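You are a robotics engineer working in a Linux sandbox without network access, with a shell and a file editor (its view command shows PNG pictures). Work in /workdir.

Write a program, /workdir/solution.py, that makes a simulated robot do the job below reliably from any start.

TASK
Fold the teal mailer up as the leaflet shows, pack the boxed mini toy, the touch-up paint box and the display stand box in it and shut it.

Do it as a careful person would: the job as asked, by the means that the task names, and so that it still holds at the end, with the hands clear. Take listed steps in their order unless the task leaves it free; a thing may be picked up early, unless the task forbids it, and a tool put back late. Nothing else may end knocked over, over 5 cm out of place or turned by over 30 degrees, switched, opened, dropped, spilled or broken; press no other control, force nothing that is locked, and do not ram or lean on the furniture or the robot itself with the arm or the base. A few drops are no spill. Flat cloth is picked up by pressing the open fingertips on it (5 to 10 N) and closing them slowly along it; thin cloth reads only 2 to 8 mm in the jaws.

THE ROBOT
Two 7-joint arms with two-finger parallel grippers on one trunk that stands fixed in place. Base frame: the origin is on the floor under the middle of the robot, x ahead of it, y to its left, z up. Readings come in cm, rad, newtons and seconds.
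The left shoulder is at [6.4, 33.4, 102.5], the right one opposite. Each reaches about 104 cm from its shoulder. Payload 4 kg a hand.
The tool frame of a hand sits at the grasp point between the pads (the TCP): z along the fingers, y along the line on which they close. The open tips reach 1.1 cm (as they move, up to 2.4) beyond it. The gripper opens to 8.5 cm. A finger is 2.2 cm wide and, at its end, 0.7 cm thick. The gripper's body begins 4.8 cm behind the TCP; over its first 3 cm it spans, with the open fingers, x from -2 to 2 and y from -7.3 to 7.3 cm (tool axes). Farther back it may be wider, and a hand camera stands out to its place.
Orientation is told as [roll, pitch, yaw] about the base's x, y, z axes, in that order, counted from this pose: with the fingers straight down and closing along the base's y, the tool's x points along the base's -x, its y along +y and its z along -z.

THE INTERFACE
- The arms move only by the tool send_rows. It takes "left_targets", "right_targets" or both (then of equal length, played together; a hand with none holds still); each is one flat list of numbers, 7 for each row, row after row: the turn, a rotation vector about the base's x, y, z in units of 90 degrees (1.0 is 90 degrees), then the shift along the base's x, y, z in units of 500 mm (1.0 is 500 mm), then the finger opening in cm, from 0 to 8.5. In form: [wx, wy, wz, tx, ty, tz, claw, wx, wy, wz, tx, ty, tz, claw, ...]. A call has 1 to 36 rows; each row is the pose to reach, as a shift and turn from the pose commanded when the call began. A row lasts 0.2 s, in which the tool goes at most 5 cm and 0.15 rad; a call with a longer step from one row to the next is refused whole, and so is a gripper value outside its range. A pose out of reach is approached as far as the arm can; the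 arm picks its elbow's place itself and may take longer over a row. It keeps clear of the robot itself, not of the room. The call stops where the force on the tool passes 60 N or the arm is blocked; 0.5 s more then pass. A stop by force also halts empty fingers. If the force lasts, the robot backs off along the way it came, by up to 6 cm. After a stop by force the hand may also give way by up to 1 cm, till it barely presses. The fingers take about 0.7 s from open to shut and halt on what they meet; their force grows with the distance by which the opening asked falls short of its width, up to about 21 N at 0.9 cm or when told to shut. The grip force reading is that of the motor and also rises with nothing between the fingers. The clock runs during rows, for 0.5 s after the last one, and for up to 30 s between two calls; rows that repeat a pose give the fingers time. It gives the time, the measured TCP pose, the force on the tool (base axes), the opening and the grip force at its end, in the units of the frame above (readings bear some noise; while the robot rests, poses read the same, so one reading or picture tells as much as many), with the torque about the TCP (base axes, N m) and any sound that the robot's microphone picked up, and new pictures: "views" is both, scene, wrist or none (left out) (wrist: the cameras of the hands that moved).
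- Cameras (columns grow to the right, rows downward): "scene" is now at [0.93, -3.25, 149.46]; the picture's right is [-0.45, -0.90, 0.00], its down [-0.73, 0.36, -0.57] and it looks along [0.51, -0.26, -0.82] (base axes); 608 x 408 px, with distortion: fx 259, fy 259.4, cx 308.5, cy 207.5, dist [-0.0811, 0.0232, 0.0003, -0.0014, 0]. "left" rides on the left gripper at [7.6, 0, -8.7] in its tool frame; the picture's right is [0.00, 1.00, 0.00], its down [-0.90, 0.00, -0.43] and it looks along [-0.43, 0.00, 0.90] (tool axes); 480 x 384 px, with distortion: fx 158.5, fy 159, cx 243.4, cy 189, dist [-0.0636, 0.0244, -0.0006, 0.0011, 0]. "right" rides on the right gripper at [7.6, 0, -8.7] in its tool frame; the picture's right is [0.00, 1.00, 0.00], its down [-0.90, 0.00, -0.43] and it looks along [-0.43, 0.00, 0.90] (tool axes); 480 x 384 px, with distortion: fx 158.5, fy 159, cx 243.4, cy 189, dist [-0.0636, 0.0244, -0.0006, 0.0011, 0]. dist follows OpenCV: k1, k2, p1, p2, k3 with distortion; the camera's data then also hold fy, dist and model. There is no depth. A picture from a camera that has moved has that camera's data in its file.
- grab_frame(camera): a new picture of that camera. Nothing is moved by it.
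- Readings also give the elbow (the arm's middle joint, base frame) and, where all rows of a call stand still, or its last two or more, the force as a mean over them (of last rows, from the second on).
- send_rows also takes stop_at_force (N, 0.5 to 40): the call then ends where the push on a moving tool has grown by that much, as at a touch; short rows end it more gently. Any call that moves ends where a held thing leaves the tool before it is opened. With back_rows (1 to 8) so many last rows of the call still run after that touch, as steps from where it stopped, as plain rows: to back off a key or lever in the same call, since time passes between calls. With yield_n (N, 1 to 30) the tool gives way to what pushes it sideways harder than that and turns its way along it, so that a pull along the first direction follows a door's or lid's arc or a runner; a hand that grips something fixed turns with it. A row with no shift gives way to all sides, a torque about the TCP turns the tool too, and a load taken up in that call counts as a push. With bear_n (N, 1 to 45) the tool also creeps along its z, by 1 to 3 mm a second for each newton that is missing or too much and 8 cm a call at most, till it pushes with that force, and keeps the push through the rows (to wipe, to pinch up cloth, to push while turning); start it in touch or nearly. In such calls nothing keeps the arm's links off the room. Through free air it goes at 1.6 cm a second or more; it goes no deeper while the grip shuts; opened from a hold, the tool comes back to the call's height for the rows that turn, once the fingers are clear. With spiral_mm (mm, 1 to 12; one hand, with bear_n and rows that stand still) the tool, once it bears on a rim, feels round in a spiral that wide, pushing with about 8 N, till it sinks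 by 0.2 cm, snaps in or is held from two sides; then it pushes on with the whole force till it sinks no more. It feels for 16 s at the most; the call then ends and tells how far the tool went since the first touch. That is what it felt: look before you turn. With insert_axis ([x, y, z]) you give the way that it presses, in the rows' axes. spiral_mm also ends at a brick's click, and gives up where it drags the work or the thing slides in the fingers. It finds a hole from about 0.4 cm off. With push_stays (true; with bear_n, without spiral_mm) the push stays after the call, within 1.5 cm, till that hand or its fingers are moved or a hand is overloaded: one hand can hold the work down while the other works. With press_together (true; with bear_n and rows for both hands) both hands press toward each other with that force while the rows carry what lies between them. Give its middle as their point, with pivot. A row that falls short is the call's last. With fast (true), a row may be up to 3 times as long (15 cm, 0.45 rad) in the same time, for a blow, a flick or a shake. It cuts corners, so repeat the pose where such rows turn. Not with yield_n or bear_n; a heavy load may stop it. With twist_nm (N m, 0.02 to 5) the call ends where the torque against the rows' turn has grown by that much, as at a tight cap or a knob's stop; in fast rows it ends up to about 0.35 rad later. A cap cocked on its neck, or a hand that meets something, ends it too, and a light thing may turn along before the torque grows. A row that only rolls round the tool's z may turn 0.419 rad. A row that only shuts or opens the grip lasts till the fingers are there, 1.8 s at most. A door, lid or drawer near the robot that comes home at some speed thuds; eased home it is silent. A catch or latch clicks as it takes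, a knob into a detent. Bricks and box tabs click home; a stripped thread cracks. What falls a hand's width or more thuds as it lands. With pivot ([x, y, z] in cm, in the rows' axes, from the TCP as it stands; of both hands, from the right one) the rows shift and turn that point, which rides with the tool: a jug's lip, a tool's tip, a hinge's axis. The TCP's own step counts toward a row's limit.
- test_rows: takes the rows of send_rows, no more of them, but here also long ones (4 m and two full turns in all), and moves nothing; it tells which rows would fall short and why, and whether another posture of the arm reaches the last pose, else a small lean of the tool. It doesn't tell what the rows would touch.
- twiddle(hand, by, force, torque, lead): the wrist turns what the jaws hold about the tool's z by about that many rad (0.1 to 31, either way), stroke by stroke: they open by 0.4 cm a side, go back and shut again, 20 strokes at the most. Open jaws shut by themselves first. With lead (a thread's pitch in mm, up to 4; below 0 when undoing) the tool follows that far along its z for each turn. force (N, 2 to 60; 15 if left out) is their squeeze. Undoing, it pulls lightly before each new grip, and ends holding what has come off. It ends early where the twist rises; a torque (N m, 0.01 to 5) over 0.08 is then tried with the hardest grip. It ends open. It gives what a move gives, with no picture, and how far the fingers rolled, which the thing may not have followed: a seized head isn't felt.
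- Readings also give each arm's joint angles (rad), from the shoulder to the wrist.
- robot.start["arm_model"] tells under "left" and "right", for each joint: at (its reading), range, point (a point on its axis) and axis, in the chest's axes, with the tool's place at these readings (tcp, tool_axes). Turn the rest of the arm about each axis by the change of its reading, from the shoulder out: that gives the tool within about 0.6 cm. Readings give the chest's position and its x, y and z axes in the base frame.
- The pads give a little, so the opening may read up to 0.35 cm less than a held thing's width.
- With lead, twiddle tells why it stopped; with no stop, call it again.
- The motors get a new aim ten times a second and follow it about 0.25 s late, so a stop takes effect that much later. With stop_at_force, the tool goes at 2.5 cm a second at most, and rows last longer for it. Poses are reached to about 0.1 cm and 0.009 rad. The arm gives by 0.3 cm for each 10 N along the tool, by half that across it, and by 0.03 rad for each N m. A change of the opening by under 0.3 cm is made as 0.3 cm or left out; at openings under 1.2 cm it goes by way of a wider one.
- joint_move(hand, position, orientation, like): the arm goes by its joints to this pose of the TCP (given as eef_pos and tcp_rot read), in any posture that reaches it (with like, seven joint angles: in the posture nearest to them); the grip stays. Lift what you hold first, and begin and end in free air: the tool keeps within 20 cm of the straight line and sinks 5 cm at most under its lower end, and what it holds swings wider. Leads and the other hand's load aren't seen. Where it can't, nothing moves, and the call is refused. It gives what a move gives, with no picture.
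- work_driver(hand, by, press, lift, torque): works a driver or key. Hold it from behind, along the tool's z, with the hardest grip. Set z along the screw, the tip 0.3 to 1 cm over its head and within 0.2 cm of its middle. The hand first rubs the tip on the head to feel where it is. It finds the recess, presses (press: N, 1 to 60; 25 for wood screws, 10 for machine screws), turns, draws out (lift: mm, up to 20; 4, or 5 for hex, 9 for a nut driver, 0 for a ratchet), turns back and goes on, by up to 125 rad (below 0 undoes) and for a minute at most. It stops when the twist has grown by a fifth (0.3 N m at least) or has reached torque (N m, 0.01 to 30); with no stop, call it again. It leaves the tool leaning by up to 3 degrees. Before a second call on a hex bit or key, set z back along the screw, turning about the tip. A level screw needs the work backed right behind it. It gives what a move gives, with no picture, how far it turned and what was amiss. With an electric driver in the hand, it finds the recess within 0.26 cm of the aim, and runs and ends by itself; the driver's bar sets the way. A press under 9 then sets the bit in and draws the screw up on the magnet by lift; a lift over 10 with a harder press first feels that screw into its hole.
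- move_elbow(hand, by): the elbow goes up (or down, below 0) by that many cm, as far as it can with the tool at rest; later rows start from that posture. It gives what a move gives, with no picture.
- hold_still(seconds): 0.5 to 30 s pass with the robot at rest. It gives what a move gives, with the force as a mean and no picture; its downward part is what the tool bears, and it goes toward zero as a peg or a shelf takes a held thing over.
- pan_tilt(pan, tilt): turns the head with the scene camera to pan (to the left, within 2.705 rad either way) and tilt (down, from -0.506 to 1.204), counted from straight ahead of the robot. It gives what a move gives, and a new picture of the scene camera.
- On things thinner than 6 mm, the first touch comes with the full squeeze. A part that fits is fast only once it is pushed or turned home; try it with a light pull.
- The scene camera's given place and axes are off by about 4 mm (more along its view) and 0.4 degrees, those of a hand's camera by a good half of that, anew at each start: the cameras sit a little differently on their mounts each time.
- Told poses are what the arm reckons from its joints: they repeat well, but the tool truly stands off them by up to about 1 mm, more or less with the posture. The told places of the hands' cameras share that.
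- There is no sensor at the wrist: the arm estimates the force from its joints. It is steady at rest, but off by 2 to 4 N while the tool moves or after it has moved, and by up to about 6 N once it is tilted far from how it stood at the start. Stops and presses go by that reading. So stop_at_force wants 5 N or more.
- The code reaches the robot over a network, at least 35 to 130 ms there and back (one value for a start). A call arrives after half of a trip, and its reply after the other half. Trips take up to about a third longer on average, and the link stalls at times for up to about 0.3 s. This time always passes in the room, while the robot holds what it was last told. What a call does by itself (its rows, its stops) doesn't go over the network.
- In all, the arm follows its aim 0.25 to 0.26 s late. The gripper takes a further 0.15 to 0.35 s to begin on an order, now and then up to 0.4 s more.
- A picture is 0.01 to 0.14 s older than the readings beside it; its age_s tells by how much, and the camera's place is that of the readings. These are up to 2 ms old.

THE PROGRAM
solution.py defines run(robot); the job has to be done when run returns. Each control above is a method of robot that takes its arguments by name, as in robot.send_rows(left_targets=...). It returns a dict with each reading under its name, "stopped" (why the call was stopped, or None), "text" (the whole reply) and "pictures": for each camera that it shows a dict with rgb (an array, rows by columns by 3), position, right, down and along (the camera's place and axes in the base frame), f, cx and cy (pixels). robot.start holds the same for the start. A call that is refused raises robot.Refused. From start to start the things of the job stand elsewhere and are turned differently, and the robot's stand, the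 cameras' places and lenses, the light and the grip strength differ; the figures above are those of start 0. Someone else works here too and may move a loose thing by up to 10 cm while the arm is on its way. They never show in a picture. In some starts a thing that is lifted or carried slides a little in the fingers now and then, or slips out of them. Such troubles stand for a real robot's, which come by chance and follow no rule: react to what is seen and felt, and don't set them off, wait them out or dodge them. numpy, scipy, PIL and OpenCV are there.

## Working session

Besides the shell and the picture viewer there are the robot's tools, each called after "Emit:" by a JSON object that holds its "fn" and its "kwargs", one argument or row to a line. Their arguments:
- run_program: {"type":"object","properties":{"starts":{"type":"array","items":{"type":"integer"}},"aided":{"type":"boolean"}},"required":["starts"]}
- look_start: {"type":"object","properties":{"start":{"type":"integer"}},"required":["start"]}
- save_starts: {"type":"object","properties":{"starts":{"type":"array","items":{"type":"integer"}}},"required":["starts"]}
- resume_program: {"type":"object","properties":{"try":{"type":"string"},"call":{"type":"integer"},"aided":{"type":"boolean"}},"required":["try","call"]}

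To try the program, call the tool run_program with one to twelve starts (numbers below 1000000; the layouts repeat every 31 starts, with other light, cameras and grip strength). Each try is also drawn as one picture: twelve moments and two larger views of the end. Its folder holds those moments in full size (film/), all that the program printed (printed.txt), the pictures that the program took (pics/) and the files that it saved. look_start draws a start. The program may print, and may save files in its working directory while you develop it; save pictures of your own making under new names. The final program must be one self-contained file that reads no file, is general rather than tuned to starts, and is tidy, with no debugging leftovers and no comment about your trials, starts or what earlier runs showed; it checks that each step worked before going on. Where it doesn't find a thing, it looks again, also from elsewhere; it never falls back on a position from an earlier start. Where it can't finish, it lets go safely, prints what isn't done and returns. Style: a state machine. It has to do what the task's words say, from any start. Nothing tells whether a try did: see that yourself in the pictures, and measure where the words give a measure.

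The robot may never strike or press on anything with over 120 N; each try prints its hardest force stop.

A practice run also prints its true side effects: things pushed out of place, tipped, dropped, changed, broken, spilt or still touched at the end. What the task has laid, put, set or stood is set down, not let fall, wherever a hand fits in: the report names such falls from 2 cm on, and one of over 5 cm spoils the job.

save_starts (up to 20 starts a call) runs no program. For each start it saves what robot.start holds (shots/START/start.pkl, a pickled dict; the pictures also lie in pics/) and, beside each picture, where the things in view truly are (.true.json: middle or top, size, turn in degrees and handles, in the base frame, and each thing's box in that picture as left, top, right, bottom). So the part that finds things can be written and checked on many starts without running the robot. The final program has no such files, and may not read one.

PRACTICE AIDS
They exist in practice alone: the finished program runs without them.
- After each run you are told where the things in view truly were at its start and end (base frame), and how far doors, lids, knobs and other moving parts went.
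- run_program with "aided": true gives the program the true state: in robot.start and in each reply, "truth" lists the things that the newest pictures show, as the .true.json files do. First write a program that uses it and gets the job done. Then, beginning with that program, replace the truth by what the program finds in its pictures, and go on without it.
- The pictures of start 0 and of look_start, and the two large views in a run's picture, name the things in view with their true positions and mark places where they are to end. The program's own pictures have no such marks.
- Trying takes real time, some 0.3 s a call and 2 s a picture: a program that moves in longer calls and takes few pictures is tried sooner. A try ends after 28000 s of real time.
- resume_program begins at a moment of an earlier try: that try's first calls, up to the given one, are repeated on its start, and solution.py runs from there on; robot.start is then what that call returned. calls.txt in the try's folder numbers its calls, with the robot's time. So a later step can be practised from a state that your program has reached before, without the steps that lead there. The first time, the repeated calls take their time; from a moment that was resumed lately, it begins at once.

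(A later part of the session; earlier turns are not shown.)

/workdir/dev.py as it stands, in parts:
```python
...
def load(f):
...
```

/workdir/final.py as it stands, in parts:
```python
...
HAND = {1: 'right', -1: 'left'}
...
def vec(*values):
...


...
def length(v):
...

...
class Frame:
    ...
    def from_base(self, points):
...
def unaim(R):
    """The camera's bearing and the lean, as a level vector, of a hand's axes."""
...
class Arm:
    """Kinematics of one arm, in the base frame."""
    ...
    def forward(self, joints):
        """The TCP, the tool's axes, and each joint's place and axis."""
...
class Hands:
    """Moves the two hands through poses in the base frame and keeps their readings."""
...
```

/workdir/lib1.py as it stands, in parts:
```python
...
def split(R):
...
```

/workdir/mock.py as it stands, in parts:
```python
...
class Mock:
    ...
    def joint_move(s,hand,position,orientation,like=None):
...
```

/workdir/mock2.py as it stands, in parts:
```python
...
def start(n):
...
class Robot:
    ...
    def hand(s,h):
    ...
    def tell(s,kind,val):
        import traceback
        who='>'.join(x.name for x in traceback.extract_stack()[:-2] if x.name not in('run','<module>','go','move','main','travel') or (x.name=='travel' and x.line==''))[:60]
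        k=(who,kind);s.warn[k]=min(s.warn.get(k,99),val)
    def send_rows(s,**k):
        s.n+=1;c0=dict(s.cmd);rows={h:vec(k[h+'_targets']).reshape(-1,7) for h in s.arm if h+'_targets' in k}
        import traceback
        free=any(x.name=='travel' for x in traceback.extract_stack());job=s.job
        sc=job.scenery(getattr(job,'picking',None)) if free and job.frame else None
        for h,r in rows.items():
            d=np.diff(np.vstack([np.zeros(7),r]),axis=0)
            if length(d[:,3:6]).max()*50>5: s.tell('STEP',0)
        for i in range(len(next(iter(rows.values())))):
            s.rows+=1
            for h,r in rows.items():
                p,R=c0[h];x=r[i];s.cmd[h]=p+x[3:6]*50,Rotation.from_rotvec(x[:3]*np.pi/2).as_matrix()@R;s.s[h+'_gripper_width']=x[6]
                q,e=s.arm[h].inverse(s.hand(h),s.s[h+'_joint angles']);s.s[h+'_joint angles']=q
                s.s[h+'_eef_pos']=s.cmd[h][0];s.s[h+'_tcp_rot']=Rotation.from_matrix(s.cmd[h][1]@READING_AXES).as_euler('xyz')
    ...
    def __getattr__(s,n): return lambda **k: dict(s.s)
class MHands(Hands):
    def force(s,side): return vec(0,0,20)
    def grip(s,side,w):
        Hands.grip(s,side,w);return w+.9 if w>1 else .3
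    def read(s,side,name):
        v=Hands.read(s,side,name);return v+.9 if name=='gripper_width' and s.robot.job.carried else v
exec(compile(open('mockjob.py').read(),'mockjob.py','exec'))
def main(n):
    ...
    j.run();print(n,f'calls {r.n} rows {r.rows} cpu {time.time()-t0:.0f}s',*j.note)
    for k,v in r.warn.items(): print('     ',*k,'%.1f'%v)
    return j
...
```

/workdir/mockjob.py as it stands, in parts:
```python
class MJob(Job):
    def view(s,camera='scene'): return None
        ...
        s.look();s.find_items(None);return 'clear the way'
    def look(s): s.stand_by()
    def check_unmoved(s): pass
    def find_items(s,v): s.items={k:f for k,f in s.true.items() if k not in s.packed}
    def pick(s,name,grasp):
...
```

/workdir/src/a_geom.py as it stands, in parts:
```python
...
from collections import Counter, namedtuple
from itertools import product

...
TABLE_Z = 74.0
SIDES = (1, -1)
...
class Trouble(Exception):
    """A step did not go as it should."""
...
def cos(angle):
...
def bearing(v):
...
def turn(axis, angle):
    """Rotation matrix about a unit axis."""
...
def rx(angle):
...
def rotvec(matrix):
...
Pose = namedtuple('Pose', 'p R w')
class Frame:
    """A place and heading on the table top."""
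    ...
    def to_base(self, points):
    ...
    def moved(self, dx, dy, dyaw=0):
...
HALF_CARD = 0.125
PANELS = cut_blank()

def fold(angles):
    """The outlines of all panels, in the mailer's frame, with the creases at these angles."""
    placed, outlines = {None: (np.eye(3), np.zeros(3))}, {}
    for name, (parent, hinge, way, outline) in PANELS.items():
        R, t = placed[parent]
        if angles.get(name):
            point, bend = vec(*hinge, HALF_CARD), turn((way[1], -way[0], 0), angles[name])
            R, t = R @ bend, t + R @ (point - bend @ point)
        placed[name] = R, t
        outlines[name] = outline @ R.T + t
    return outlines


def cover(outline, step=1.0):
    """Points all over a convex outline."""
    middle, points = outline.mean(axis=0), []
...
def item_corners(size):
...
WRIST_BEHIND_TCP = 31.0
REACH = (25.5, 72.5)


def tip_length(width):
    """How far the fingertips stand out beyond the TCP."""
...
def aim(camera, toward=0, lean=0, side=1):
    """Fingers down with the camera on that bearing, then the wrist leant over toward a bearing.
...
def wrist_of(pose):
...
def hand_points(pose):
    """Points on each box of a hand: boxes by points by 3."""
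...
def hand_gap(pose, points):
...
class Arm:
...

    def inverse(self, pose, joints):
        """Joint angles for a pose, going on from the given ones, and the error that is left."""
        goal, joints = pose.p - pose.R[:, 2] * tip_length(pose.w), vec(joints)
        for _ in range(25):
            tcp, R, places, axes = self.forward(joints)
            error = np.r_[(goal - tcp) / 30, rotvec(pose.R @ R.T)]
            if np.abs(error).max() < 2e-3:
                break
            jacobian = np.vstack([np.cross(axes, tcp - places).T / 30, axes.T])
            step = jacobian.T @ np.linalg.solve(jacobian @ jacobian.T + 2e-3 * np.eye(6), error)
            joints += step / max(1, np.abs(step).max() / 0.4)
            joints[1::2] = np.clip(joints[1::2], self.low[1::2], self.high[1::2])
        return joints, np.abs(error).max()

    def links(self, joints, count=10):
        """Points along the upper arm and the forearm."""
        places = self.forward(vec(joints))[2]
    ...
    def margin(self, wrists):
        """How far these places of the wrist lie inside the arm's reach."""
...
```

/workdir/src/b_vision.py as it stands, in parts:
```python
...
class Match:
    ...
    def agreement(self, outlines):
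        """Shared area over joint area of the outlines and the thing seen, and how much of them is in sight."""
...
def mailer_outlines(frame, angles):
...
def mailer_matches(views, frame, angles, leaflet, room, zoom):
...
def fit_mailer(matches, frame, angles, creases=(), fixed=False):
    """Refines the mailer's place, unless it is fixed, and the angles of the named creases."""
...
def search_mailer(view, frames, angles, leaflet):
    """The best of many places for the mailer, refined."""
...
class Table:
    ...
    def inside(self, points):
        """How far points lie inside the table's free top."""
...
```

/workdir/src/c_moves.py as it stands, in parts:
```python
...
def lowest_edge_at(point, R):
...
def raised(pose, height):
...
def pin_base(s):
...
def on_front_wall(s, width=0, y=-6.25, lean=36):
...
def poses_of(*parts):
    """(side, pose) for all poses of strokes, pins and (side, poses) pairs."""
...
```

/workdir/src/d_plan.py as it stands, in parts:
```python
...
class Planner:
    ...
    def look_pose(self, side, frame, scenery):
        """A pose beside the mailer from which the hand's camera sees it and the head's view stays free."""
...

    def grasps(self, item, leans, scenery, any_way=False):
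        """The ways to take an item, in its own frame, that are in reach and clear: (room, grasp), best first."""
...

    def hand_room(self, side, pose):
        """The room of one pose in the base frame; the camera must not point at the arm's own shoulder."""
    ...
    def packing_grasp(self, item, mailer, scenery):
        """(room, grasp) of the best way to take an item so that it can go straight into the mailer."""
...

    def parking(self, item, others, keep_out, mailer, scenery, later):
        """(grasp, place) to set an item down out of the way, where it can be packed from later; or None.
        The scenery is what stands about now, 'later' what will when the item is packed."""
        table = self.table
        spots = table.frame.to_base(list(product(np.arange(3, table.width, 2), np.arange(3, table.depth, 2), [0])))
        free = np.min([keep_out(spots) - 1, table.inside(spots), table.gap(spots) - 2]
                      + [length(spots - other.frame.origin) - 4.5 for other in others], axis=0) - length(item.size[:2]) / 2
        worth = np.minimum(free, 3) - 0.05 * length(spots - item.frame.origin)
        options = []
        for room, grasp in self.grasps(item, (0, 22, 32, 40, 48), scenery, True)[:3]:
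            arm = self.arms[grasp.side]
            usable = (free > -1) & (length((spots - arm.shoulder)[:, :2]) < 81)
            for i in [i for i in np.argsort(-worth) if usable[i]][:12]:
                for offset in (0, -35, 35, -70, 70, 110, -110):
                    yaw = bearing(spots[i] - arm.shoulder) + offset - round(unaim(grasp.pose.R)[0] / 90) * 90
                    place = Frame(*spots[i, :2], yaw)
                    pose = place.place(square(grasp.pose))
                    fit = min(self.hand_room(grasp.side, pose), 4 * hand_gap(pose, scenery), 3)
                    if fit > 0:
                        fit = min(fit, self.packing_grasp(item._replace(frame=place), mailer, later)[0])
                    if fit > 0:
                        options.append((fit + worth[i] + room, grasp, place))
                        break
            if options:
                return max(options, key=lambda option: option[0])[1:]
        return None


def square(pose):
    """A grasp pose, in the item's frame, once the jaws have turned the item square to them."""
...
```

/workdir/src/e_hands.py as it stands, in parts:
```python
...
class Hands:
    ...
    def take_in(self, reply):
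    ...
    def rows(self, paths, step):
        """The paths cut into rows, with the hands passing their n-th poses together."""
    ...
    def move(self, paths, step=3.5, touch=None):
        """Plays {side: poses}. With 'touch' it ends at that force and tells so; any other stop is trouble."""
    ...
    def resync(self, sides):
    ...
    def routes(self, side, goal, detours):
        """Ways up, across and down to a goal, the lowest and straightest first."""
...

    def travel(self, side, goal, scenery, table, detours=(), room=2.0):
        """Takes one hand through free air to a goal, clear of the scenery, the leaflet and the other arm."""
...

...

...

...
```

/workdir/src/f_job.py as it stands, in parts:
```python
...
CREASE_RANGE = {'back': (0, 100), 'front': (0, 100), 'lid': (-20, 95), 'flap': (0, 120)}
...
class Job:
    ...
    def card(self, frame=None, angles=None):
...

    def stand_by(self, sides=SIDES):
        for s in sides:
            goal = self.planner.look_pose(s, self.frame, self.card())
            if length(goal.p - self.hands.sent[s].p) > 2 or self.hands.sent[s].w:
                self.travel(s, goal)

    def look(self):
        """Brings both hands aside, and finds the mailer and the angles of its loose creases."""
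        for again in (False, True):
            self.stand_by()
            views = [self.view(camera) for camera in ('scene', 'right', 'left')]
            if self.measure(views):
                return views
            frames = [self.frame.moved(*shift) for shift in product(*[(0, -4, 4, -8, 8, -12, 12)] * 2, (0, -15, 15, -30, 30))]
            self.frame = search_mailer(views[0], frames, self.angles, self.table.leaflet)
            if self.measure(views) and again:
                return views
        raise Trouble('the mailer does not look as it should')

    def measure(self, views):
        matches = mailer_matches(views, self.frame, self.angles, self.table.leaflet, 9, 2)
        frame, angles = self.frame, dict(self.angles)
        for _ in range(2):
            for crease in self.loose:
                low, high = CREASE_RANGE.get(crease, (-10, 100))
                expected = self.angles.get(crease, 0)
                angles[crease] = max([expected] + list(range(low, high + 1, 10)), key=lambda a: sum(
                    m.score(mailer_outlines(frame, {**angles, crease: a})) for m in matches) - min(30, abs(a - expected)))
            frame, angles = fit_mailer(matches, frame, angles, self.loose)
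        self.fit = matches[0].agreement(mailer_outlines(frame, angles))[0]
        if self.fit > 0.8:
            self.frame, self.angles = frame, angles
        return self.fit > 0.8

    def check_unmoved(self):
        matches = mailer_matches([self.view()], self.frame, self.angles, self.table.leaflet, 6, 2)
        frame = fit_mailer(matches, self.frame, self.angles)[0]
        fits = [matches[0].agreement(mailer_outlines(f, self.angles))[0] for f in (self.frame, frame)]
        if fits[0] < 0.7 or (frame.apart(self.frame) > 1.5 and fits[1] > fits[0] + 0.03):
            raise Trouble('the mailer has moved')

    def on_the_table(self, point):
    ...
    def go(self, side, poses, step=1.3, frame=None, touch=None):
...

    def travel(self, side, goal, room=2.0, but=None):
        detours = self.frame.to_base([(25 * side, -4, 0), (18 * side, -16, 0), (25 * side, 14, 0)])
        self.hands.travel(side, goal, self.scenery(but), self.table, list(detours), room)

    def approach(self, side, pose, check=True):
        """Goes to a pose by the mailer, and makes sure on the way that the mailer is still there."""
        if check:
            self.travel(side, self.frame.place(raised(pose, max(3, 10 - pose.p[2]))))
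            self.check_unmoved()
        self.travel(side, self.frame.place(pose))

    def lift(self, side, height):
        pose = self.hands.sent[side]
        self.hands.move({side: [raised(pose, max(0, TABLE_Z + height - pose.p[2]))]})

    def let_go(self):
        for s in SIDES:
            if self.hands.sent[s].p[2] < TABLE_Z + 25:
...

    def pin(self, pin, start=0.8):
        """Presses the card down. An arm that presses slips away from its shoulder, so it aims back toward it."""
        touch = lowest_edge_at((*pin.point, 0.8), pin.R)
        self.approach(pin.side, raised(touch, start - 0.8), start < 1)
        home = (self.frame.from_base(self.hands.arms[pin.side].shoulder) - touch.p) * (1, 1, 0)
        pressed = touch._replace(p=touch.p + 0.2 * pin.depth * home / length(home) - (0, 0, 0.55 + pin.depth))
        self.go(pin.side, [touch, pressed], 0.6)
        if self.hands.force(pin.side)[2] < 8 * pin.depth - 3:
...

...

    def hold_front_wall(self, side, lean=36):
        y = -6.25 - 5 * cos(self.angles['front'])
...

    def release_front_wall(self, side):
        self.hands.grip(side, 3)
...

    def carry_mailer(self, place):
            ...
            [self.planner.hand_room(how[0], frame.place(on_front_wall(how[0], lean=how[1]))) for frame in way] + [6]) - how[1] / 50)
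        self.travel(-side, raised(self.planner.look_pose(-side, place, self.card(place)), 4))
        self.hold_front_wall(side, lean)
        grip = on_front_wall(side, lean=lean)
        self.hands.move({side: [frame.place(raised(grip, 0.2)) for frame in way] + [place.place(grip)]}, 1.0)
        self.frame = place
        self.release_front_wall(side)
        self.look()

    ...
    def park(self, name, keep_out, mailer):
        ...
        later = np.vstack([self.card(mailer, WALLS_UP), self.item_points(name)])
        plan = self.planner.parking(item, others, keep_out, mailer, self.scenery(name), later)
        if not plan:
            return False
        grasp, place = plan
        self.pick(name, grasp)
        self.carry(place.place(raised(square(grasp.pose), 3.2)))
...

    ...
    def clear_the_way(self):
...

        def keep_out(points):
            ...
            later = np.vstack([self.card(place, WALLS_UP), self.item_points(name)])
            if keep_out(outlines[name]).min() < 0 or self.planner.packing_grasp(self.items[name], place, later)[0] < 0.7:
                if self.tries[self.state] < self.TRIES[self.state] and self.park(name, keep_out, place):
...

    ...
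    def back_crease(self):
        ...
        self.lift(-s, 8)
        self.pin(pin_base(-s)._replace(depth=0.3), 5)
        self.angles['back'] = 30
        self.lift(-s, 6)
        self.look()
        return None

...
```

View /workdir/runs/036_start21/film.png

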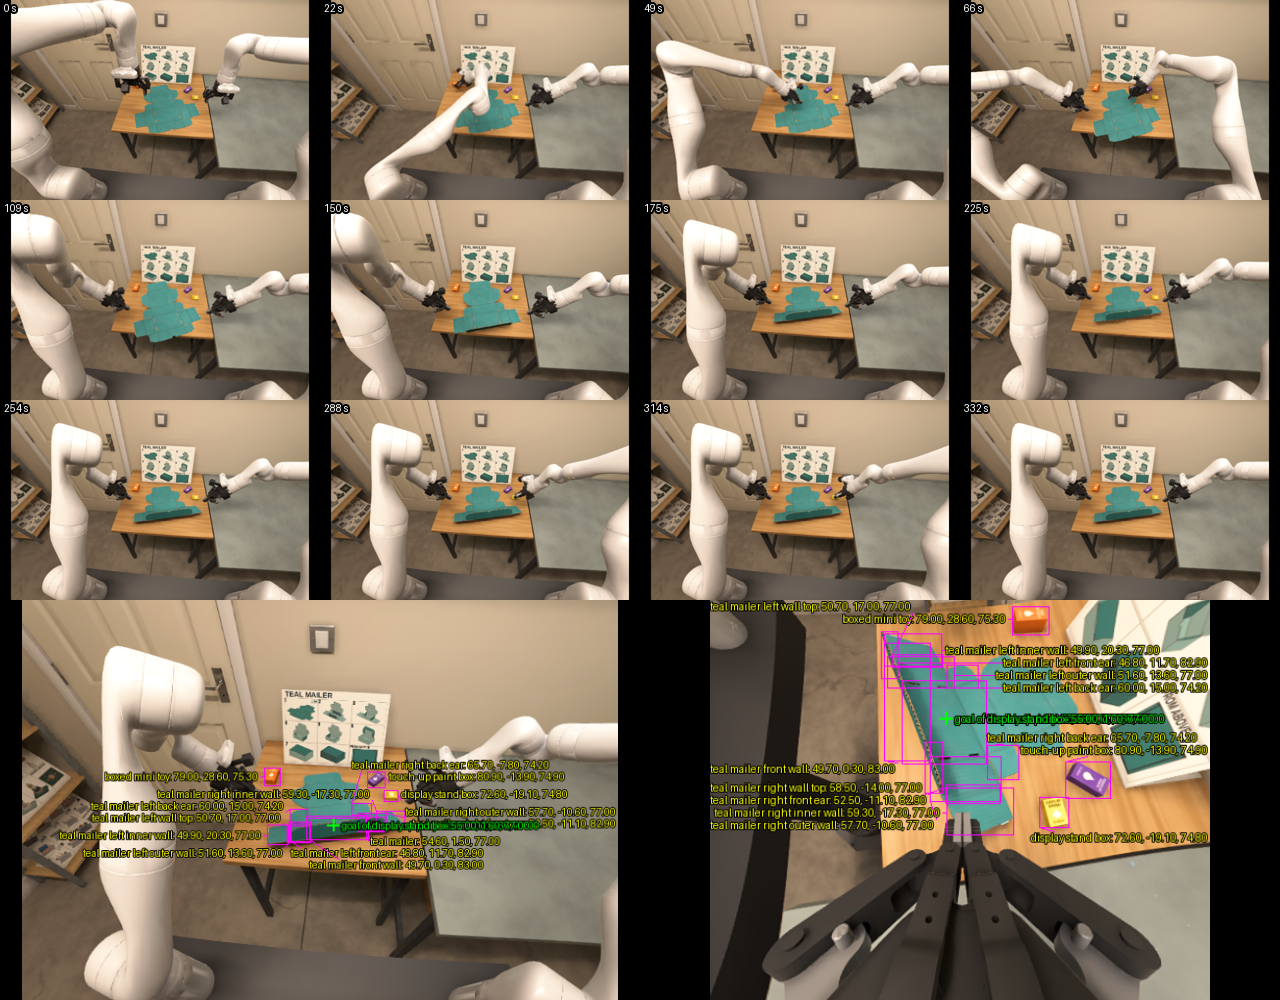

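```bash
cd /workdir && cat > jt.py <<'E'
import sys,glob
exec(open('mock2.py').read().split("class Robot")[0])
d=glob.glob(f'runs/{sys.argv[1]}_*')[0];J=pickle.load(open(d+'/joints.pkl','rb'));st,_=start(int(d.split('start')[1])%31)
arms={h:Arm(st,h) for h in HAND.values()}
if len(sys.argv)<3:
  for h in arms: print(h,arms[h].zero,arms[h].points.tolist(),arms[h].axes.round(2).tolist())
for h in arms:
  last=None
  for n,hh,q in J:
    if hh!=h or n>int(sys.argv[2] if len(sys.argv)>2 else 80) or (last is not None and np.abs(q-last).max()<.25): continue
    last=q;tcp,R,P,_=arms[h].forward(q);u=(P[5]-P[1])/length(P[5]-P[1]);e=P[3]-P[1];e-=u*(e@u);up=vec(0,0,1)-u*u[2];up/=length(up)
    print(h[0],n,q,'elbow',P[3].round(0),'wrist',P[5].round(0),'swivel %.0f'%np.degrees(np.arctan2(np.cross(up,e)@u,up@e)),'cam %.0f'%unaim(R)[0],'lean',unaim(R)[1].round(0))
E
python3 jt.py 036
```

```text
right [-0.4  0.6 -1.   1.6  0.5  1.3  2.5] [[6.0, -32.99, 89.64999999999999], [5.79, -33.480000000000004, 102.49], [15.84, -38.550000000000004, 120.27], [25.88, -42.53, 138.34], [41.14, -29.669999999999998, 132.32], [49.03, -23.369999999999997, 129.12], [49.05, -23.36, 112.36999999999999]] [[0.0, 0.0, 1.0], [0.4, 0.92, 0.0], [-0.49, 0.21, -0.85], [-0.44, 0.78, 0.45], [-0.75, -0.59, 0.3], [-0.62, 0.78, -0.0], [-0.0, 0.0, 1.0]]
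left [-0.   0.3 -0.6  1.5  0.1  1.4  2.6] [[6.0, 33.01, 89.64999999999999], [5.99, 33.55, 102.49], [11.56, 34.239999999999995, 122.78], [16.81, 33.76, 143.14999999999998], [33.97, 22.240000000000002, 140.34], [42.84, 16.650000000000002, 138.85999999999999], [42.82, 16.650000000000002, 122.11999999999999]] [[0.0, 0.0, -1.0], [-0.01, 1.0, 0.0], [0.26, 0.0, 0.96], [0.51, 0.85, -0.14], [0.84, -0.53, -0.14], [0.53, 0.85, 0.0], [-0.0, 0.0, -1.0]]
r 2 [-0.7  0.7 -0.8  1.8 -0.3  0.8  1.6] elbow [ 26. -51. 135.] wrist [ 49. -41. 117.] swivel 30 cam 81 lean [ -6. -38.]
r 33 [ 0.1  1.  -0.3  1.  -0.3  1.2  0.2] elbow [ 42. -29. 124.] wrist [ 68. -17. 111.] swivel 18 cam 21 lean [ 13. -33.]
r 42 [-0.2  1.1 -0.8  1.3  0.   0.9  1.7] elbow [ 43. -40. 121.] wrist [ 63. -21. 105.] swivel 41 cam 111 lean [ 14. -37.]
r 45 [-0.8  0.6 -0.9  2.  -0.3  0.7  1.7] elbow [ 22. -52. 137.] wrist [ 44. -41. 117.] swivel 31 cam 82 lean [ -5. -38.]
r 50 [-0.2  1.1 -0.8  1.3 -0.   1.   1.7] elbow [ 42. -41. 123.] wrist [ 63. -22. 109.] swivel 40 cam 112 lean [ 15. -37.]
r 59 [-0.9  0.6 -0.9  2.  -0.3  0.7  1.7] elbow [ 21. -52. 137.] wrist [ 43. -41. 117.] swivel 30 cam 81 lean [ -6. -38.]
r 65 [ 0.3  0.6 -0.5  1.6  0.4  1.   0.9] elbow [ 30. -26. 136.] wrist [ 44.  -4. 119.] swivel 19 cam 106 lean [ 0. -0.]
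r 73 [-0.8  0.7 -0.9  1.8 -0.2  0.8  1.6] elbow [ 25. -52. 135.] wrist [ 48. -41. 117.] swivel 32 cam 82 lean [ -6. -38.]
l 3 [-0.4  0.5 -0.3  1.8 -0.7  0.9  2. ] elbow [ 25.  43. 139.] wrist [ 47.  43. 117.] swivel -9 cam -79 lean [-7. 38.]
l 8 [ 0.7  1.4  1.1  0.8 -0.3  1.  -1.4] elbow [ 38.   6. 109.] wrist [ 68.   6. 101.] swivel 59 cam 59 lean [-25. -41.]
l 14 [ 0.1  0.9  0.1  1.7  0.2 -0.4 -0.3] elbow [ 39.  29. 128.] wrist [ 54.  30. 101.] swivel 5 cam -4 lean [-48.   3.]
l 18 [-1.   1.  -1.4  1.8  0.5  0.8  1. ] elbow [ 24.  63. 126.] wrist [ 47.  43. 117.] swivel -60 cam -78 lean [-8. 37.]
l 22 [-0.4  0.9 -1.   1.7  0.5  0.4  0.6] elbow [ 37.  46. 128.] wrist [ 52.  24. 111.] swivel -44 cam -72 lean [-11.  33.]
l 26 [-0.2  1.  -0.7  2.   0.6  0.   0.5] elbow [ 39.  42. 127.] wrist [ 45.  24. 102.] swivel -32 cam -72 lean [-12.  33.]
l 29 [-1.1  1.  -1.5  2.   0.5  0.7  0.9] elbow [ 20.  64. 127.] wrist [ 41.  43. 117.] swivel -60 cam -78 lean [-8. 37.]
l 37 [-1.7 -0.9 -2.6  2.   0.2  0.3 -1.7] elbow [  7.   0. 129.] wrist [ 21.  -5. 101.] swivel 22 cam 21 lean [-23.  -9.]
l 38 [-2.  -0.5 -2.7  1.8  0.2  0.7 -1.3] elbow [ 13.  14. 139.] wrist [ 34.   1. 120.] swivel 15 cam 21 lean [-23.  -9.]
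l 40 [-1.6 -0.7 -2.6  2.   0.2  0.5 -1.7] elbow [  5.   6. 135.] wrist [ 20.  -5. 110.] swivel 19 cam 21 lean [-23.  -9.]
l 46 [-3.  -0.5 -2.5  2.  -1.   1.2  2.5] elbow [ 25.  29. 140.] wrist [ 41.  43. 117.] swivel 18 cam -78 lean [-8. 37.]
l 54 [-1.7 -0.9 -2.6  2.   0.2  0.3 -1.7] elbow [  7.   0. 129.] wrist [ 21.  -5. 101.] swivel 21 cam 22 lean [-23. -10.]
l 55 [-2.  -0.7 -2.7  2.   0.3  0.4 -1.5] elbow [ 15.   6. 134.] wrist [ 31.   1. 107.] swivel 18 cam 22 lean [-23.  -9.]
l 57 [-1.7 -0.6 -2.6  2.   0.3  0.5 -1.6] elbow [  8.   8. 137.] wrist [ 23.  -2. 112.] swivel 18 cam 22 lean [-23.  -9.]
l 60 [-3.1 -0.4 -2.6  2.  -1.   1.2  2.4] elbow [ 24.  30. 140.] wrist [ 42.  43. 117.] swivel 14 cam -79 lean [-7. 37.]
l 64 [-2.9 -0.5 -2.3  1.8 -1.   1.4  2.3] elbow [ 27.  26. 138.] wrist [ 46.  43. 121.] swivel 25 cam -78 lean [-8. 37.]
```

```bash
cd /workdir && python3 - <<'E'
import re
def sub(f,a,b,n=1):
    s=open('src/'+f).read();assert a in s,(f,a);open('src/'+f,'w').write(s.replace(a,b,n))
open('ed.py','w').write('''def sub(f,a,b,n=1):
    f=f if '/' in f or f.endswith('.py') else {'a':'src/a_geom.py','b':'src/b_vision.py','c':'src/c_moves.py','d':'src/d_plan.py','e':'src/e_hands.py','f':'src/f_job.py'}[f]
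    s=open(f).read();assert a in s,(f,a);open(f,'w').write(s.replace(a,b,n))
def redo(f,head,new):
    """replace the def/class whose first line starts with head (with indentation) by new text"""
    f={'a':'src/a_geom.py','b':'src/b_vision.py','c':'src/c_moves.py','d':'src/d_plan.py','e':'src/e_hands.py','f':'src/f_job.py'}.get(f,f)
    L=open(f).read().split('\\n');I=[i for i,l in enumerate(L) if l.startswith(head)];assert len(I)==1,(head,I)
    i=I[0];ind=len(head)-len(head.lstrip());j=i+1
    while j<len(L) and (not L[j].strip() or len(L[j])-len(L[j].lstrip())>ind): j+=1
    while not L[j-1].strip(): j-=1
    if not new.strip():
        while j<len(L) and not L[j].strip(): j+=1
    L[i:j]=new.strip('\\n').split('\\n') if new.strip() else [];open(f,'w').write('\\n'.join(L))
''')
from ed import *
# rocked state
redo('a','def fold(',''' 
def fold(angles):
    """The outlines of all panels, in the mailer's frame, with the creases at these angles.
    With 'rocked', the blank lies on its back wall and lid, and its base stands off the table."""
    rock, back = rx(-angles.get('back', 0) * angles.get('rocked', 0)), vec(0, 6.15, HALF_CARD)
    placed, outlines = {None: (rock, back - rock @ back)}, {}
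    for name, (parent, hinge, way, outline) in PANELS.items():
        R, t = placed[parent]
        if angles.get(name):
            point, bend = vec(*hinge, HALF_CARD), turn((way[1], -way[0], 0), angles[name])
            R, t = R @ bend, t + R @ (point - bend @ point)
        placed[name] = R, t
        outlines[name] = outline @ R.T + t
    return outlines
'''.lstrip(' '))
redo('a','    def inverse(','''
    def inverse(self, pose, joints):
        """Joint angles for a pose, going on from the given ones, and the error that is left."""
        goal, joints = pose.p - pose.R[:, 2] * tip_length(pose.w), vec(joints)
        for attempt in range(25):
            tcp, R, places, axes = self.forward(joints)
            error = np.r_[(goal - tcp) / 30, rotvec(pose.R @ R.T)]
            if attempt and np.abs(error).max() < 2e-3:
                break
            jacobian = np.vstack([np.cross(axes, tcp - places).T / 30, axes.T])
            ease = 0.1 * (EASY_POSTURE - joints) * (0, 0, 1, 0, 0.5, 0, 0.2) * (attempt < 3)
            step = ease + jacobian.T @ np.linalg.solve(jacobian @ jacobian.T + 2e-3 * np.eye(6), error - jacobian @ ease)
            joints += step / max(1, np.abs(step).max() / 0.4)
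            joints[1::2] = np.clip(joints[1::2], self.low[1::2], self.high[1::2])
        return joints, np.abs(error).max()
''')
sub('a','REACH = (25.5, 72.5)','REACH = (25.5, 72.5)\nEASY_POSTURE = vec(-0.5, 0.6, -0.7, 1.8, -0.3, 0.9, 1.0)')
# hands
redo('e','    def travel(','''
    def other_arm_gap(self, side, pose):
        other, links = self.sent[-side], self.arms[-side].links(self.read(-side, 'joint angles'))
        return min(hand_gap(pose, hand_points(other).reshape(-1, 3)), hand_gap(pose, links) - 5.5)

    def plan(self, side, goal, scenery, table, detours, room):
        """The first route that keeps this room from the scenery, the leaflet and the other arm, or else the
        one that comes nearest to it: (shortfall, route)."""
        links = self.arms[-side].links(self.read(-side, 'joint angles'))
        scenery = np.vstack([scenery, hand_points(self.sent[-side]).reshape(-1, 3)])

        def gap(pose):
            return min(hand_gap(pose, scenery), hand_gap(pose, links) - 5.5, table.gap(hand_points(pose)).min())

        ends, best = [(pose, gap(pose)) for pose in (self.sent[side], goal)], (np.inf, None)
        for route in self.routes(side, goal, detours):
            shortfall = 0
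            for pose in self.rows({side: route}, 3)[side]:
                wanted = min([room] + [clear + 0.25 * length(pose.p - end.p) - 0.3 for end, clear in ends])
                shortfall = max(shortfall, wanted - gap(pose), -1 - self.arms[side].margin(wrist_of(pose)))
                if shortfall > best[0] - 0.1:
                    break
            else:
                best = shortfall, route
                if not shortfall:
                    break
        return best

    def unwind(self, side):
        """Brings an arm whose shoulder has swung round back to an easy posture, with the hand where it is."""
        joints = self.read(side, 'joint angles')
        if joints[1] < 0 or np.abs(joints[:5]).max() > 2.6:
            place = {'position': self.read(side, 'eef_pos'), 'orientation': self.read(side, 'tcp_rot')}
            with suppress(self.robot.Refused):
                self.take_in(self.robot.joint_move(hand=HAND[side], like=EASY_POSTURE.tolist(), **place))
                self.resync([side])
''')
sub('a','from itertools import product','from contextlib import suppress\nfrom itertools import product')
# job
redo('f','    def travel(','''
    def travel(self, side, goal, room=2.0, but=None):
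        """Takes a hand through free air to a goal; the other hand makes way first, if it is idle."""
        detours = list(self.frame.to_base([(25 * side, -4, 0), (18 * side, -16, 0), (25 * side, 14, 0)]))
        task = side, goal, self.scenery(but), self.table, detours, room
        shortfall, route = self.hands.plan(*task)
        if self.hands.sent[-side].p[2] > TABLE_Z + 12.5 and min(self.hands.other_arm_gap(side, pose) for pose in route) < 5:
            self.make_way(-side, route)
            shortfall, route = self.hands.plan(*task)
        self.hands.move({side: route})

    def make_way(self, side, poses):
        """Takes a hand back, away from these poses of the other one."""
        points = np.vstack([hand_points(pose).reshape(-1, 3)[::7] for pose in poses] + [self.card()])
        goal = self.planner.aside(side, points)
        self.hands.move({side: self.hands.plan(side, goal, self.scenery(), self.table, [], 2.0)[1]})
''')
sub('d','    def grasps(self','''    def aside(self, side, points):
        """A pose near a hand's own shoulder that keeps clear of these points."""
        poses = [Pose(vec(x, -side * y, TABLE_Z + 27), aim(side * 45), 0) for x, y in ((38, 36), (33, 42), (30, 50))]
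        return max(poses, key=lambda pose: min(hand_gap(pose, points), 8))

    def grasps(self''')
redo('f','    def stand_by(','''
    def stand_by(self, sides=SIDES):
        for s in sorted(sides, key=lambda s: self.hands.sent[s].p[2]):
            goal = self.planner.look_pose(s, self.frame, self.card())
            if length(goal.p - self.hands.sent[s].p) > 2.5 or self.hands.sent[s].w:
                self.travel(s, goal)
            self.hands.unwind(s)
''')
redo('f','    def look(','''
    def look(self):
        """Brings both hands aside, and finds the mailer and the angles of its loose creases."""
        for _ in range(3):
            if self.angles.get('rocked'):
                self.settle()
            self.stand_by()
            views = [self.view(camera) for camera in ('scene', 'right', 'left')]
            if not self.measure(views):
                shifts = product(*[(0, -4, 4, -8, 8, -12, 12)] * 2, (0, -15, 15, -30, 30))
                self.frame = search_mailer(views[0], [self.frame.moved(*shift) for shift in shifts], self.angles,
                                           self.table.leaflet)
                self.measure(views)
            elif not self.angles.get('rocked'):
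                return views
        raise Trouble('the mailer does not look as it should')

    def settle(self):
        """Presses the base of a blank that has rocked back onto its lid down again."""
        pin = max((pin_base(s) for s in SIDES), key=lambda pin: min(
            3, self.planner.room(poses_of(pin), self.frame.origin, self.frame.yaw)[0]) - self.hands.sent[pin.side].p[2] / 50)
        touch = lowest_edge_at((*pin.point, 0), pin.R)
        self.approach(pin.side, raised(touch, 5), False)
        self.go(pin.side, [touch], 0.6)
        self.angles['rocked'] = 0
        self.lift(pin.side, 6)
''')
redo('f','    def measure(','''
    def measure(self, views):
        """Fits the mailer's place and its loose creases to the views; tells whether they agree with it."""
        matches = mailer_matches(views, self.frame, self.angles, self.table.leaflet, 9, 2)
        frame, angles = self.frame, dict(self.angles)

        def score(change):
            return sum(m.score(mailer_outlines(frame, {**angles, **change})) for m in matches)
        for _ in range(2):
            if 10 < angles.get('back', 0) < 55:
                angles['rocked'] = max((0, 1), key=lambda rocked: score({'rocked': rocked}))
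            for crease in self.loose:
                low, high = CREASE_RANGE.get(crease, (-10, 100))
                expected = self.angles.get(crease, 0)
                angles[crease] = max([expected] + list(range(low, high + 1, 10)),
                                     key=lambda a: score({crease: a}) - min(30, abs(a - expected)))
            frame, angles = fit_mailer(matches, frame, angles, self.loose)
        self.fit = matches[0].agreement(mailer_outlines(frame, angles))[0]
        if self.fit > 0.8:
            self.frame, self.angles = frame, angles
        return self.fit > 0.8
''')
sub('f',"""        self.pin(pin_base(-s)._replace(depth=0.3), 5)
        self.angles['back'] = 30
        self.lift(-s, 6)
""","""        self.angles.update({'back': 30, 'rocked': 1})
""")
sub('f',"def pin(self, pin, start=0.8):","def pin(self, pin):")
sub('f',"self.approach(pin.side, raised(touch, start - 0.8), start < 1)","self.approach(pin.side, touch)")
sub('f',"self.go(pin.side, [touch, pressed], 0.6)","self.go(pin.side, [pressed], 0.6)")
redo('f','    def hold_front_wall(','''
    def around_front_wall(self, side, lean):
        """Open fingers on either side of the front wall, as it leans."""
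        return on_front_wall(side, 4.5, -6.25 - 5 * cos(self.angles['front']), lean)

    def hold_front_wall(self, side, lean=36):
        around, grip = self.around_front_wall(side, lean), on_front_wall(side, lean=lean)
        self.approach(side, raised(around, 4.5))
        self.go(side, [around, grip._replace(p=(around.p + grip.p) / 2, w=1.5), grip], 2)
        if not 0.15 < self.hands.grip(side, 0) < 0.8:
            raise Trouble('the front wall is not in the fingers')
''')
redo('f','    def release_front_wall(','''
    def release_front_wall(self, side, lean=36):
        around = self.around_front_wall(side, lean)
        self.go(side, [around] * 4 + [raised(around, 6)], 2)
''')
sub('f',"""        self.travel(-side, raised(self.planner.look_pose(-side, place, self.card(place)), 4))
        self.hold_front_wall(side, lean)
        grip = on_front_wall(side, lean=lean)
""","""        grip = on_front_wall(side, lean=lean)
        self.make_way(-side, [frame.place(grip) for frame in way])
        self.hold_front_wall(side, lean)
""")
sub('f',"""        self.frame = place
        self.release_front_wall(side)""","""        self.frame = place
        self.release_front_wall(side, lean)""")
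sub('f',"if keep_out(outlines[name]).min() < 0 or self.planner.packing_grasp(self.items[name], place, later)[0] < 0.7:","if keep_out(outlines[name]).min() < -0.3 or self.planner.packing_grasp(self.items[name], place, later)[0] < 0.3:")
redo('d','    def parking(','''
    def parking(self, item, others, keep_out, mailer, scenery, later):
        """(grasp, place) to set an item down out of the way, where it can be packed from later; or None.
        The scenery is what stands about now, 'later' what will when the item is packed."""
        table, corners = self.table, cover(item_corners(item.size)[[0, 2, 6, 4]], 3)
        spots = table.frame.to_base(list(product(np.arange(3, table.width, 2), np.arange(3, table.depth, 2), [0])))

        def free(points):
            return np.min([keep_out(points), table.inside(points), table.gap(points)]
                          + [length(points - other.frame.origin) - 5 for other in others], axis=0)
        space = free(spots) - 3
        order = [i for i in np.argsort(0.04 * length(spots - item.frame.origin) - np.minimum(space, 4)) if space[i] > -1]
        options, grasps = [], self.grasps(item, (0, 22, 32, 40, 48), scenery, True)
        for side in SIDES:
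            shoulder = self.arms[side].shoulder
            near = [spots[i] for i in order if length((spots[i] - shoulder)[:2]) < 78]
            for room, grasp in [option for option in grasps if option[1].side == side][:2]:
                found = []
                for spot, offset in product(near[:60:2], (0, -35, 35, -70, 70, 110, -110)):
                    place = Frame(*spot[:2], bearing(spot - shoulder) + offset - unaim(square(grasp.pose).R)[0])
                    pose = place.place(square(grasp.pose))
                    fit = min(self.hand_room(side, pose), free(place.to_base(corners)).min(), 3)
                    if fit > max([0] + found):
                        fit = min(fit, 4 * hand_gap(pose, scenery), self.packing_grasp(item._replace(frame=place), mailer, later)[0])
                        found.append(fit)
                        options.append((fit + room / 2 - length(spot - shoulder) / 50, fit, grasp, place))
        return max((option for option in options if option[1] > 0.5), key=lambda option: option[0], default=(None,) * 4)[2:]
''')
sub('f',"""        plan = self.planner.parking(item, others, keep_out, mailer, self.scenery(name), later)
        if not plan:
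            return False
        grasp, place = plan
""","""        grasp, place = self.planner.parking(item, others, keep_out, mailer, self.scenery(name), later)
        if not grasp:
            return False
""")
sub('mockjob.py',"def look(s): s.stand_by()","def look(s):\n        if s.angles.get('rocked'): s.settle()\n        s.stand_by()")
sub('mock2.py',"class MHands(Hands):","class MHands(Hands):\n    def unwind(s,side):\n        h=HAND[side];q=s.robot.s[h+'_joint angles']\n        if q[1]<0 or np.abs(q[:5]).max()>2.6: s.readings[h+'_joint angles']=s.robot.s[h+'_joint angles']=s.arms[side].inverse(s.robot.hand(h),s.arms[side].inverse(s.robot.hand(h),EASY_POSTURE)[0])[0]")
sub('mock2.py',"who='>'.join(x.name for x in traceback.extract_stack()[:-2] if x.name not in('run','<module>','go','move','main','travel') or (x.name=='travel' and x.line==''))[:60]","who='>'.join(x.name for x in traceback.extract_stack()[:-2] if x.name not in('run','<module>','go','move','main','grip') and x.filename!='mockjob.py')[:60]")
sub('mock2.py',"free=any(x.name=='travel'","free=any(x.name in('travel','make_way')")
sub('mock2.py',"    for k,v in r.warn.items(): print('     ',*k,'%.1f'%v)","    for kind in sorted({k[1] for k in r.warn}):\n        w=sorted((v,k[0]) for k,v in r.warn.items() if k[1]==kind);print('     ',kind,'; '.join('%s %.1f'%(b,a) for a,b in w[:2]),f'+{len(w)-2}'*(len(w)>2))")
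E
export OMP_NUM_THREADS=1 OPENBLAS_NUM_THREADS=1; (timeout 550 python3 mock2.py 21 0 1 2 3 > tmp/m1 2>&1 &  timeout 550 python3 mock2.py 11 12 19 5 8 > tmp/m2 2>&1; wait); grep -v "^The mailer" tmp/m1 tmp/m2 -h
```

```text
21 calls 303 rows 3082 cpu 35s park mini edge(50 2 -72)r9.4 carry(53 -0 -77)r4.2/2.8
      r ik pack>pick>travel -10.6 
0 calls 356 rows 4058 cpu 55s park mini park paint park stand edge(56 -31 -29)r15.5 carry(48 -13 -79)r2.5/0.7 carry(49 -17 -74)r-1.0/4.0
      l arm-leaflet flap>stand_by>travel -1.9; flap>stand_by>travel>make_way -1.5 
      l j5 flap>stand_by>travel -0.1 
      l j7 flap>stand_by>travel -0.8; flap>stand_by>travel>make_way -0.8 
      r ik back_wall>stroke>approach>travel -6.0 
1 calls 333 rows 3410 cpu 42s park paint park stand edge(49 -3 -31)r5.6 carry(55 -1 -66)r1.1/-3.4 carry(55 2 -76)r-0.8/3.0
      r ik ears>stroke>approach>travel -5.2; side_walls>approach>travel -3.1 
2 calls 333 rows 3485 cpu 34s park mini park stand edge(56 -14 -53)r4.8 carry(50 3 -88)r3.5/0.5 carry(54 -4 -78)r-1.0/3.9
3 calls 321 rows 3340 cpu 36s park mini NOPARK paint edge(51 -11 -52)r4.1 carry(50 2 -87)r2.6/1.5 park paint*
      hands back_crease>settle>approach>travel -3.9; back_crease>lift -3.8 +3
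      l leaflet wings>stroke>approach>travel -0.5; wings>stroke -0.1 
      l scenery back_crease>settle>approach>travel -0.5 
      r ik back_wall>stroke>approach>travel -4.7; pack>pick>travel -2.3 
11 calls 329 rows 4175 cpu 55s park mini park stand edge(38 -37 -102)r5.6 carry(46 -33 -82)r4.1/2.9
      hands side_walls>stand_by>travel -8.5; side_walls>lock -8.4 +11
      l scenery back_crease>settle>approach>travel -0.6 
      r ik wings>stroke>approach>travel -2.1; side_walls>approach>travel -1.2 +1
      r j1 back_crease>stand_by>travel -0.8; overhang>stand_by>travel -0.8 +12
      r j7 overhang>stand_by>travel -0.5; overhang -0.3 +5
pack: there is no way to take the display stand box
pack: there is no way to take the display stand box
pack: there is no way to take the display stand box
pack: there is no way to take the display stand box
pack: there is no way to take the display stand box
pack: there is no way to take the display stand box
pack: there is no way to take the display stand box
pack: there is no way to take the display stand box
pack: there is no way to take the display stand box
pack: there is no way to take the display stand box
pack: there is no way to take the display stand box
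pack: there is no way to take the display stand box
pack: there is no way to take the display stand box
pack: there is no way to take the display stand box
pack: there is no way to take the display stand box
Not done: pack, lid place, wings, flap, shut
12 calls 309 rows 3924 cpu 150s NOPARK mini NOPARK paint NOPARK stand edge(33 -52 -80)r2.7 carry(40 -36 -75)r3.5/1.7 NOPARK stand* NOPARK stand* NOPARK stand* NOPARK stand* NOPARK stand* NOPARK stand* NOPARK stand* NOPARK stand* NOPARK stand* NOPARK stand* NOPARK stand* NOPARK stand* NOPARK stand* NOPARK stand* NOPARK stand*
      hands side_walls>stand_by>travel -9.7; side_walls>release_front_wall -9.3 +13
      l j5 side_walls>hold_front_wall>approach>travel -0.1 
      l j7 side_walls -1.7; side_walls>release_front_wall -1.1 +3
      r ik side_walls>approach>travel -6.9; ears>stroke>approach>travel -1.0 
      r j1 ears>stand_by>travel -0.7; side_walls>stand_by>travel -0.7 +9
      r j7 ears>stroke -0.0 
pack: there is no way to take the display stand box
pack: there is no way to take the display stand box
pack: there is no way to take the display stand box
pack: there is no way to take the display stand box
pack: there is no way to take the display stand box
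pack: there is no way to take the display stand box
pack: there is no way to take the display stand box
pack: there is no way to take the display stand box
pack: there is no way to take the display stand box
pack: there is no way to take the display stand box
pack: there is no way to take the display stand box
pack: there is no way to take the display stand box
pack: there is no way to take the display stand box
pack: there is no way to take the display stand box
pack: there is no way to take the display stand box
Not done: pack, lid place, wings, flap, shut
19 calls 329 rows 4152 cpu 44s park mini park paint NOPARK stand edge(58 25 -16)r2.8 carry(43 36 -56)r-5.2/-12.5 NOPARK stand* NOPARK stand* NOPARK stand* NOPARK stand* NOPARK stand* NOPARK stand* NOPARK stand* NOPARK stand* NOPARK stand* NOPARK stand* NOPARK stand* NOPARK stand* NOPARK stand* NOPARK stand* NOPARK stand*
      hands ears>stroke 0.1 
      l arm-leaflet ears>stroke -5.9; ears>stroke>approach>travel -5.4 +3
      l ik side_walls>lock -5.0; side_walls -4.9 +1
      l j1 ears>stand_by>travel -0.6; ears>stroke -0.6 +1
      l j5 side_walls>stand_by>travel -0.7 
      l j7 side_walls>stand_by>travel -2.2; ears>stroke -0.4 +2
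      l leaflet back_wall>stroke -7.3; back_wall>stroke>approach>travel -7.2 +5
      r ik ears>stroke>approach>travel -24.8; ears>stroke -15.9 +1
5 calls 337 rows 3704 cpu 46s park mini park stand edge(48 -23 -84)r10.8 carry(49 -7 -84)r2.0/-0.3 carry(51 -11 -74)r-1.4/3.9
      r ik pack>pick>travel -11.6; back_wall>stroke>approach>travel -4.8 
8 calls 336 rows 3664 cpu 41s park paint park stand edge(62 -19 -75)r3.6 carry(53 -9 -65)r0.9/-3.0 carry(52 -4 -75)r-0.4/2.8
      r ik side_walls>approach>travel -5.9 
```

```bash
cd /workdir
cat > t.py <<'E'
exec(open('mock2.py').read().split("if __name__")[0])
old=Robot.tell
def tell(s,kind,val):
    if kind.endswith('ik') and val<-2:
        h='right' if kind[0]=='r' else 'left';p=s.hand(h);print(kind,'%.1f'%val,s.job.state,s.s[h+'_joint angles'].round(1),p.p,'cam %.0f'%unaim(p.R)[0],unaim(p.R)[1],'margin %.1f'%s.arm[h].margin(wrist_of(p)))
    old(s,kind,val)
Robot.tell=tell
main(21);main(1)
E
OMP_NUM_THREADS=1 python3 t.py | cut -c1-200 | head -30
```

```text
r ik -4.8 pack [ 0.4  1.2 -0.2  0.   0.5  1.8 -0.9] [ 78.  -13.9 101. ] cam -37 [-15.9  13.8] margin -2.3
r ik -10.6 pack [ 0.4  1.3 -0.   0.   0.4  2.  -0.9] [ 79.8 -12.9 101. ] cam -41 [-16.6  14.4] margin -3.9
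r ik -6.5 pack [ 0.4  1.3 -0.   0.   0.4  1.8 -1. ] [ 79.8 -12.9  98. ] cam -41 [-16.6  14.4] margin -2.8
r ik -2.4 pack [ 0.4  1.3 -0.   0.   0.4  1.7 -1. ] [ 79.8 -12.9  95. ] cam -41 [-16.6  14.4] margin -1.8
The mailer is folded, packed and shut.
21 calls 303 rows 3082 cpu 31s park mini edge(50 2 -72)r9.4 carry(53 -0 -77)r4.2/2.8
      r ik pack>pick>travel>send_rows -10.6 
r ik -5.2 ears [ 0.   1.3 -0.7  0.  -0.2  2.   1.2] [ 71.3 -10.1 101. ] cam 84 [ 11.4 -45.6] margin -1.7
r ik -3.1 side walls [-0.2  1.2 -0.6  0.1 -0.1  2.   0.2] [ 65.7 -24.7 101. ] cam 24 [ 16.3 -36.5] margin -0.8
The mailer is folded, packed and shut.
1 calls 333 rows 3410 cpu 39s park paint park stand edge(49 -3 -31)r5.6 carry(55 -1 -66)r1.1/-3.4 carry(55 2 -76)r-0.8/3.0
      r ik ears>stroke>approach>travel>send_rows -5.2; side_walls>approach>travel>send_rows -3.1 
```

```bash
cd /workdir && cat > t.py <<'E'
exec(open('mock2.py').read().split("if __name__")[0])
old=Hands.plan
def plan(self,side,goal,scenery,table,detours,room):
    r=old(self,side,goal,scenery,table,detours,room)
    if r[0]>.7:
        fr=self.robot.job.frame;s=self.sent[side];print(self.robot.job.state,side,'short %.1f'%r[0],fr.from_base(s.p),'%.0f'%(unaim(s.R)[0]),unaim(s.R)[1],'->',fr.from_base(goal.p),'%.0f'%unaim(goal.R)[0],unaim(goal.R)[1])
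        links = self.arms[-side].links(self.read(-side, 'joint angles'));o=''
        for route in self.routes(side,goal,detours):
            P=self.rows({side:route},3)[side]
            o+=' z%.0f:%.0f/%.0f/%.0f/%.0f'%(route[1].p[2]-74,min(hand_gap(p,scenery) for p in P),min(self.other_arm_gap(side,p) for p in P),min(table.gap(hand_points(p)).min() for p in P),min(self.arms[side].margin(wrist_of(p)) for p in P))
        print('    ',o[:300])
    return r
Hands.plan=plan
main(21);main(1)
E
OMP_NUM_THREADS=1 python3 t.py | cut -c1-330 | head -50
```

```text
pack 1 short 2.9 [ 31.2 -22.8  27. ] 45 [0. 0.] -> [18.2 23.1  5.9] -41 [-16.6  14.4]
      z27:7/4/4/-4 z27:7/4/4/-4 z27:7/4/4/-4 z27:7/4/4/-4 z33:7/4/4/-6 z33:7/4/4/-6 z33:7/4/4/-6 z33:7/4/4/-6
pack 1 short 2.9 [ 31.2 -22.8  27. ] 45 [0. 0.] -> [18.2 23.1  5.9] -41 [-16.6  14.4]
      z27:7/4/4/-4 z27:7/4/4/-4 z27:7/4/4/-4 z27:7/4/4/-4 z33:7/4/4/-6 z33:7/4/4/-6 z33:7/4/4/-6 z33:7/4/4/-6
pack 1 short 1.3 [19.4 24.   3.9] -41 [-16.6  14.4] -> [17. -2.  4.] 13 [-21.4  -4.9]
      z4:-2/4/3/1 z4:-0/4/3/1 z4:-2/4/3/1 z4:1/4/3/1 z9:-1/4/3/0 z9:1/4/3/0 z9:-1/4/3/0 z9:1/4/3/0 z14:1/4/3/-1 z14:3/4/3/-1 z14:1/4/3/-1 z14:3/4/3/-1 z20:3/4/3/-2 z20:3/4/3/-2 z20:3/4/3/-2 z20:3/4/3/-2 z27:3/4/3/-5 z27:3/4/3/-5 z27:3/4/3/-5 z27:3/4/3/-5 z33:3/4/3/-7 z33:3/4/3/-7 z33:3/4/3/-7 z33:3/4/3/-
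pack 1 short 1.3 [19.4 24.   3.9] -41 [-16.6  14.4] -> [17. -2.  4.] 13 [-21.4  -4.9]
      z4:-2/4/3/1 z4:-0/4/3/1 z4:-2/4/3/1 z4:1/4/3/1 z9:-1/4/3/0 z9:1/4/3/0 z9:-1/4/3/0 z9:1/4/3/0 z14:1/4/3/-1 z14:3/4/3/-1 z14:1/4/3/-1 z14:3/4/3/-1 z20:3/4/3/-2 z20:3/4/3/-2 z20:3/4/3/-2 z20:3/4/3/-2 z27:3/4/3/-5 z27:3/4/3/-5 z27:3/4/3/-5 z27:3/4/3/-5 z33:3/4/3/-7 z33:3/4/3/-7 z33:3/4/3/-7 z33:3/4/3/-
The mailer is folded, packed and shut.
21 calls 303 rows 3082 cpu 37s park mini edge(50 2 -72)r9.4 carry(53 -0 -77)r4.2/2.8
      r ik pack>pick>travel -10.6 
ears 1 short 0.7 [ 25.1 -29.9  27. ] 45 [0. 0.] -> [15.  11.   3.4] 84 [ 11.4 -45.6]
      z27:2/4/27/-2 z27:2/4/27/-2 z27:2/4/27/-2 z27:2/4/27/-7 z33:2/4/27/-4 z33:2/4/27/-4 z33:2/4/27/-4 z33:2/4/27/-10
pack 1 short 2.7 [ 18.  -12.6  17. ] 79 [ -7.2 -37.3] -> [-30.2   4.2   5.9] 50 [-14.3 -16.7]
      z17:4/-1/17/8 z17:1/-1/17/8 z17:5/-1/17/8 z17:-1/-1/17/4 z20:4/-2/17/7 z20:1/-2/17/7 z20:5/-2/17/7 z20:-1/-2/17/3 z27:7/-2/17/4 z27:4/-2/17/4 z27:8/-2/17/4 z27:3/-2/17/1 z33:9/-2/17/1 z33:9/-2/17/1 z33:9/-2/17/1 z33:9/-2/17/-1
The mailer is folded, packed and shut.
1 calls 333 rows 3410 cpu 43s park paint park stand edge(49 -3 -31)r5.6 carry(55 -1 -66)r1.1/-3.4 carry(55 2 -76)r-0.8/3.0
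      r ik ears>stroke>approach>travel -5.2; side_walls>approach>travel -3.1 
```

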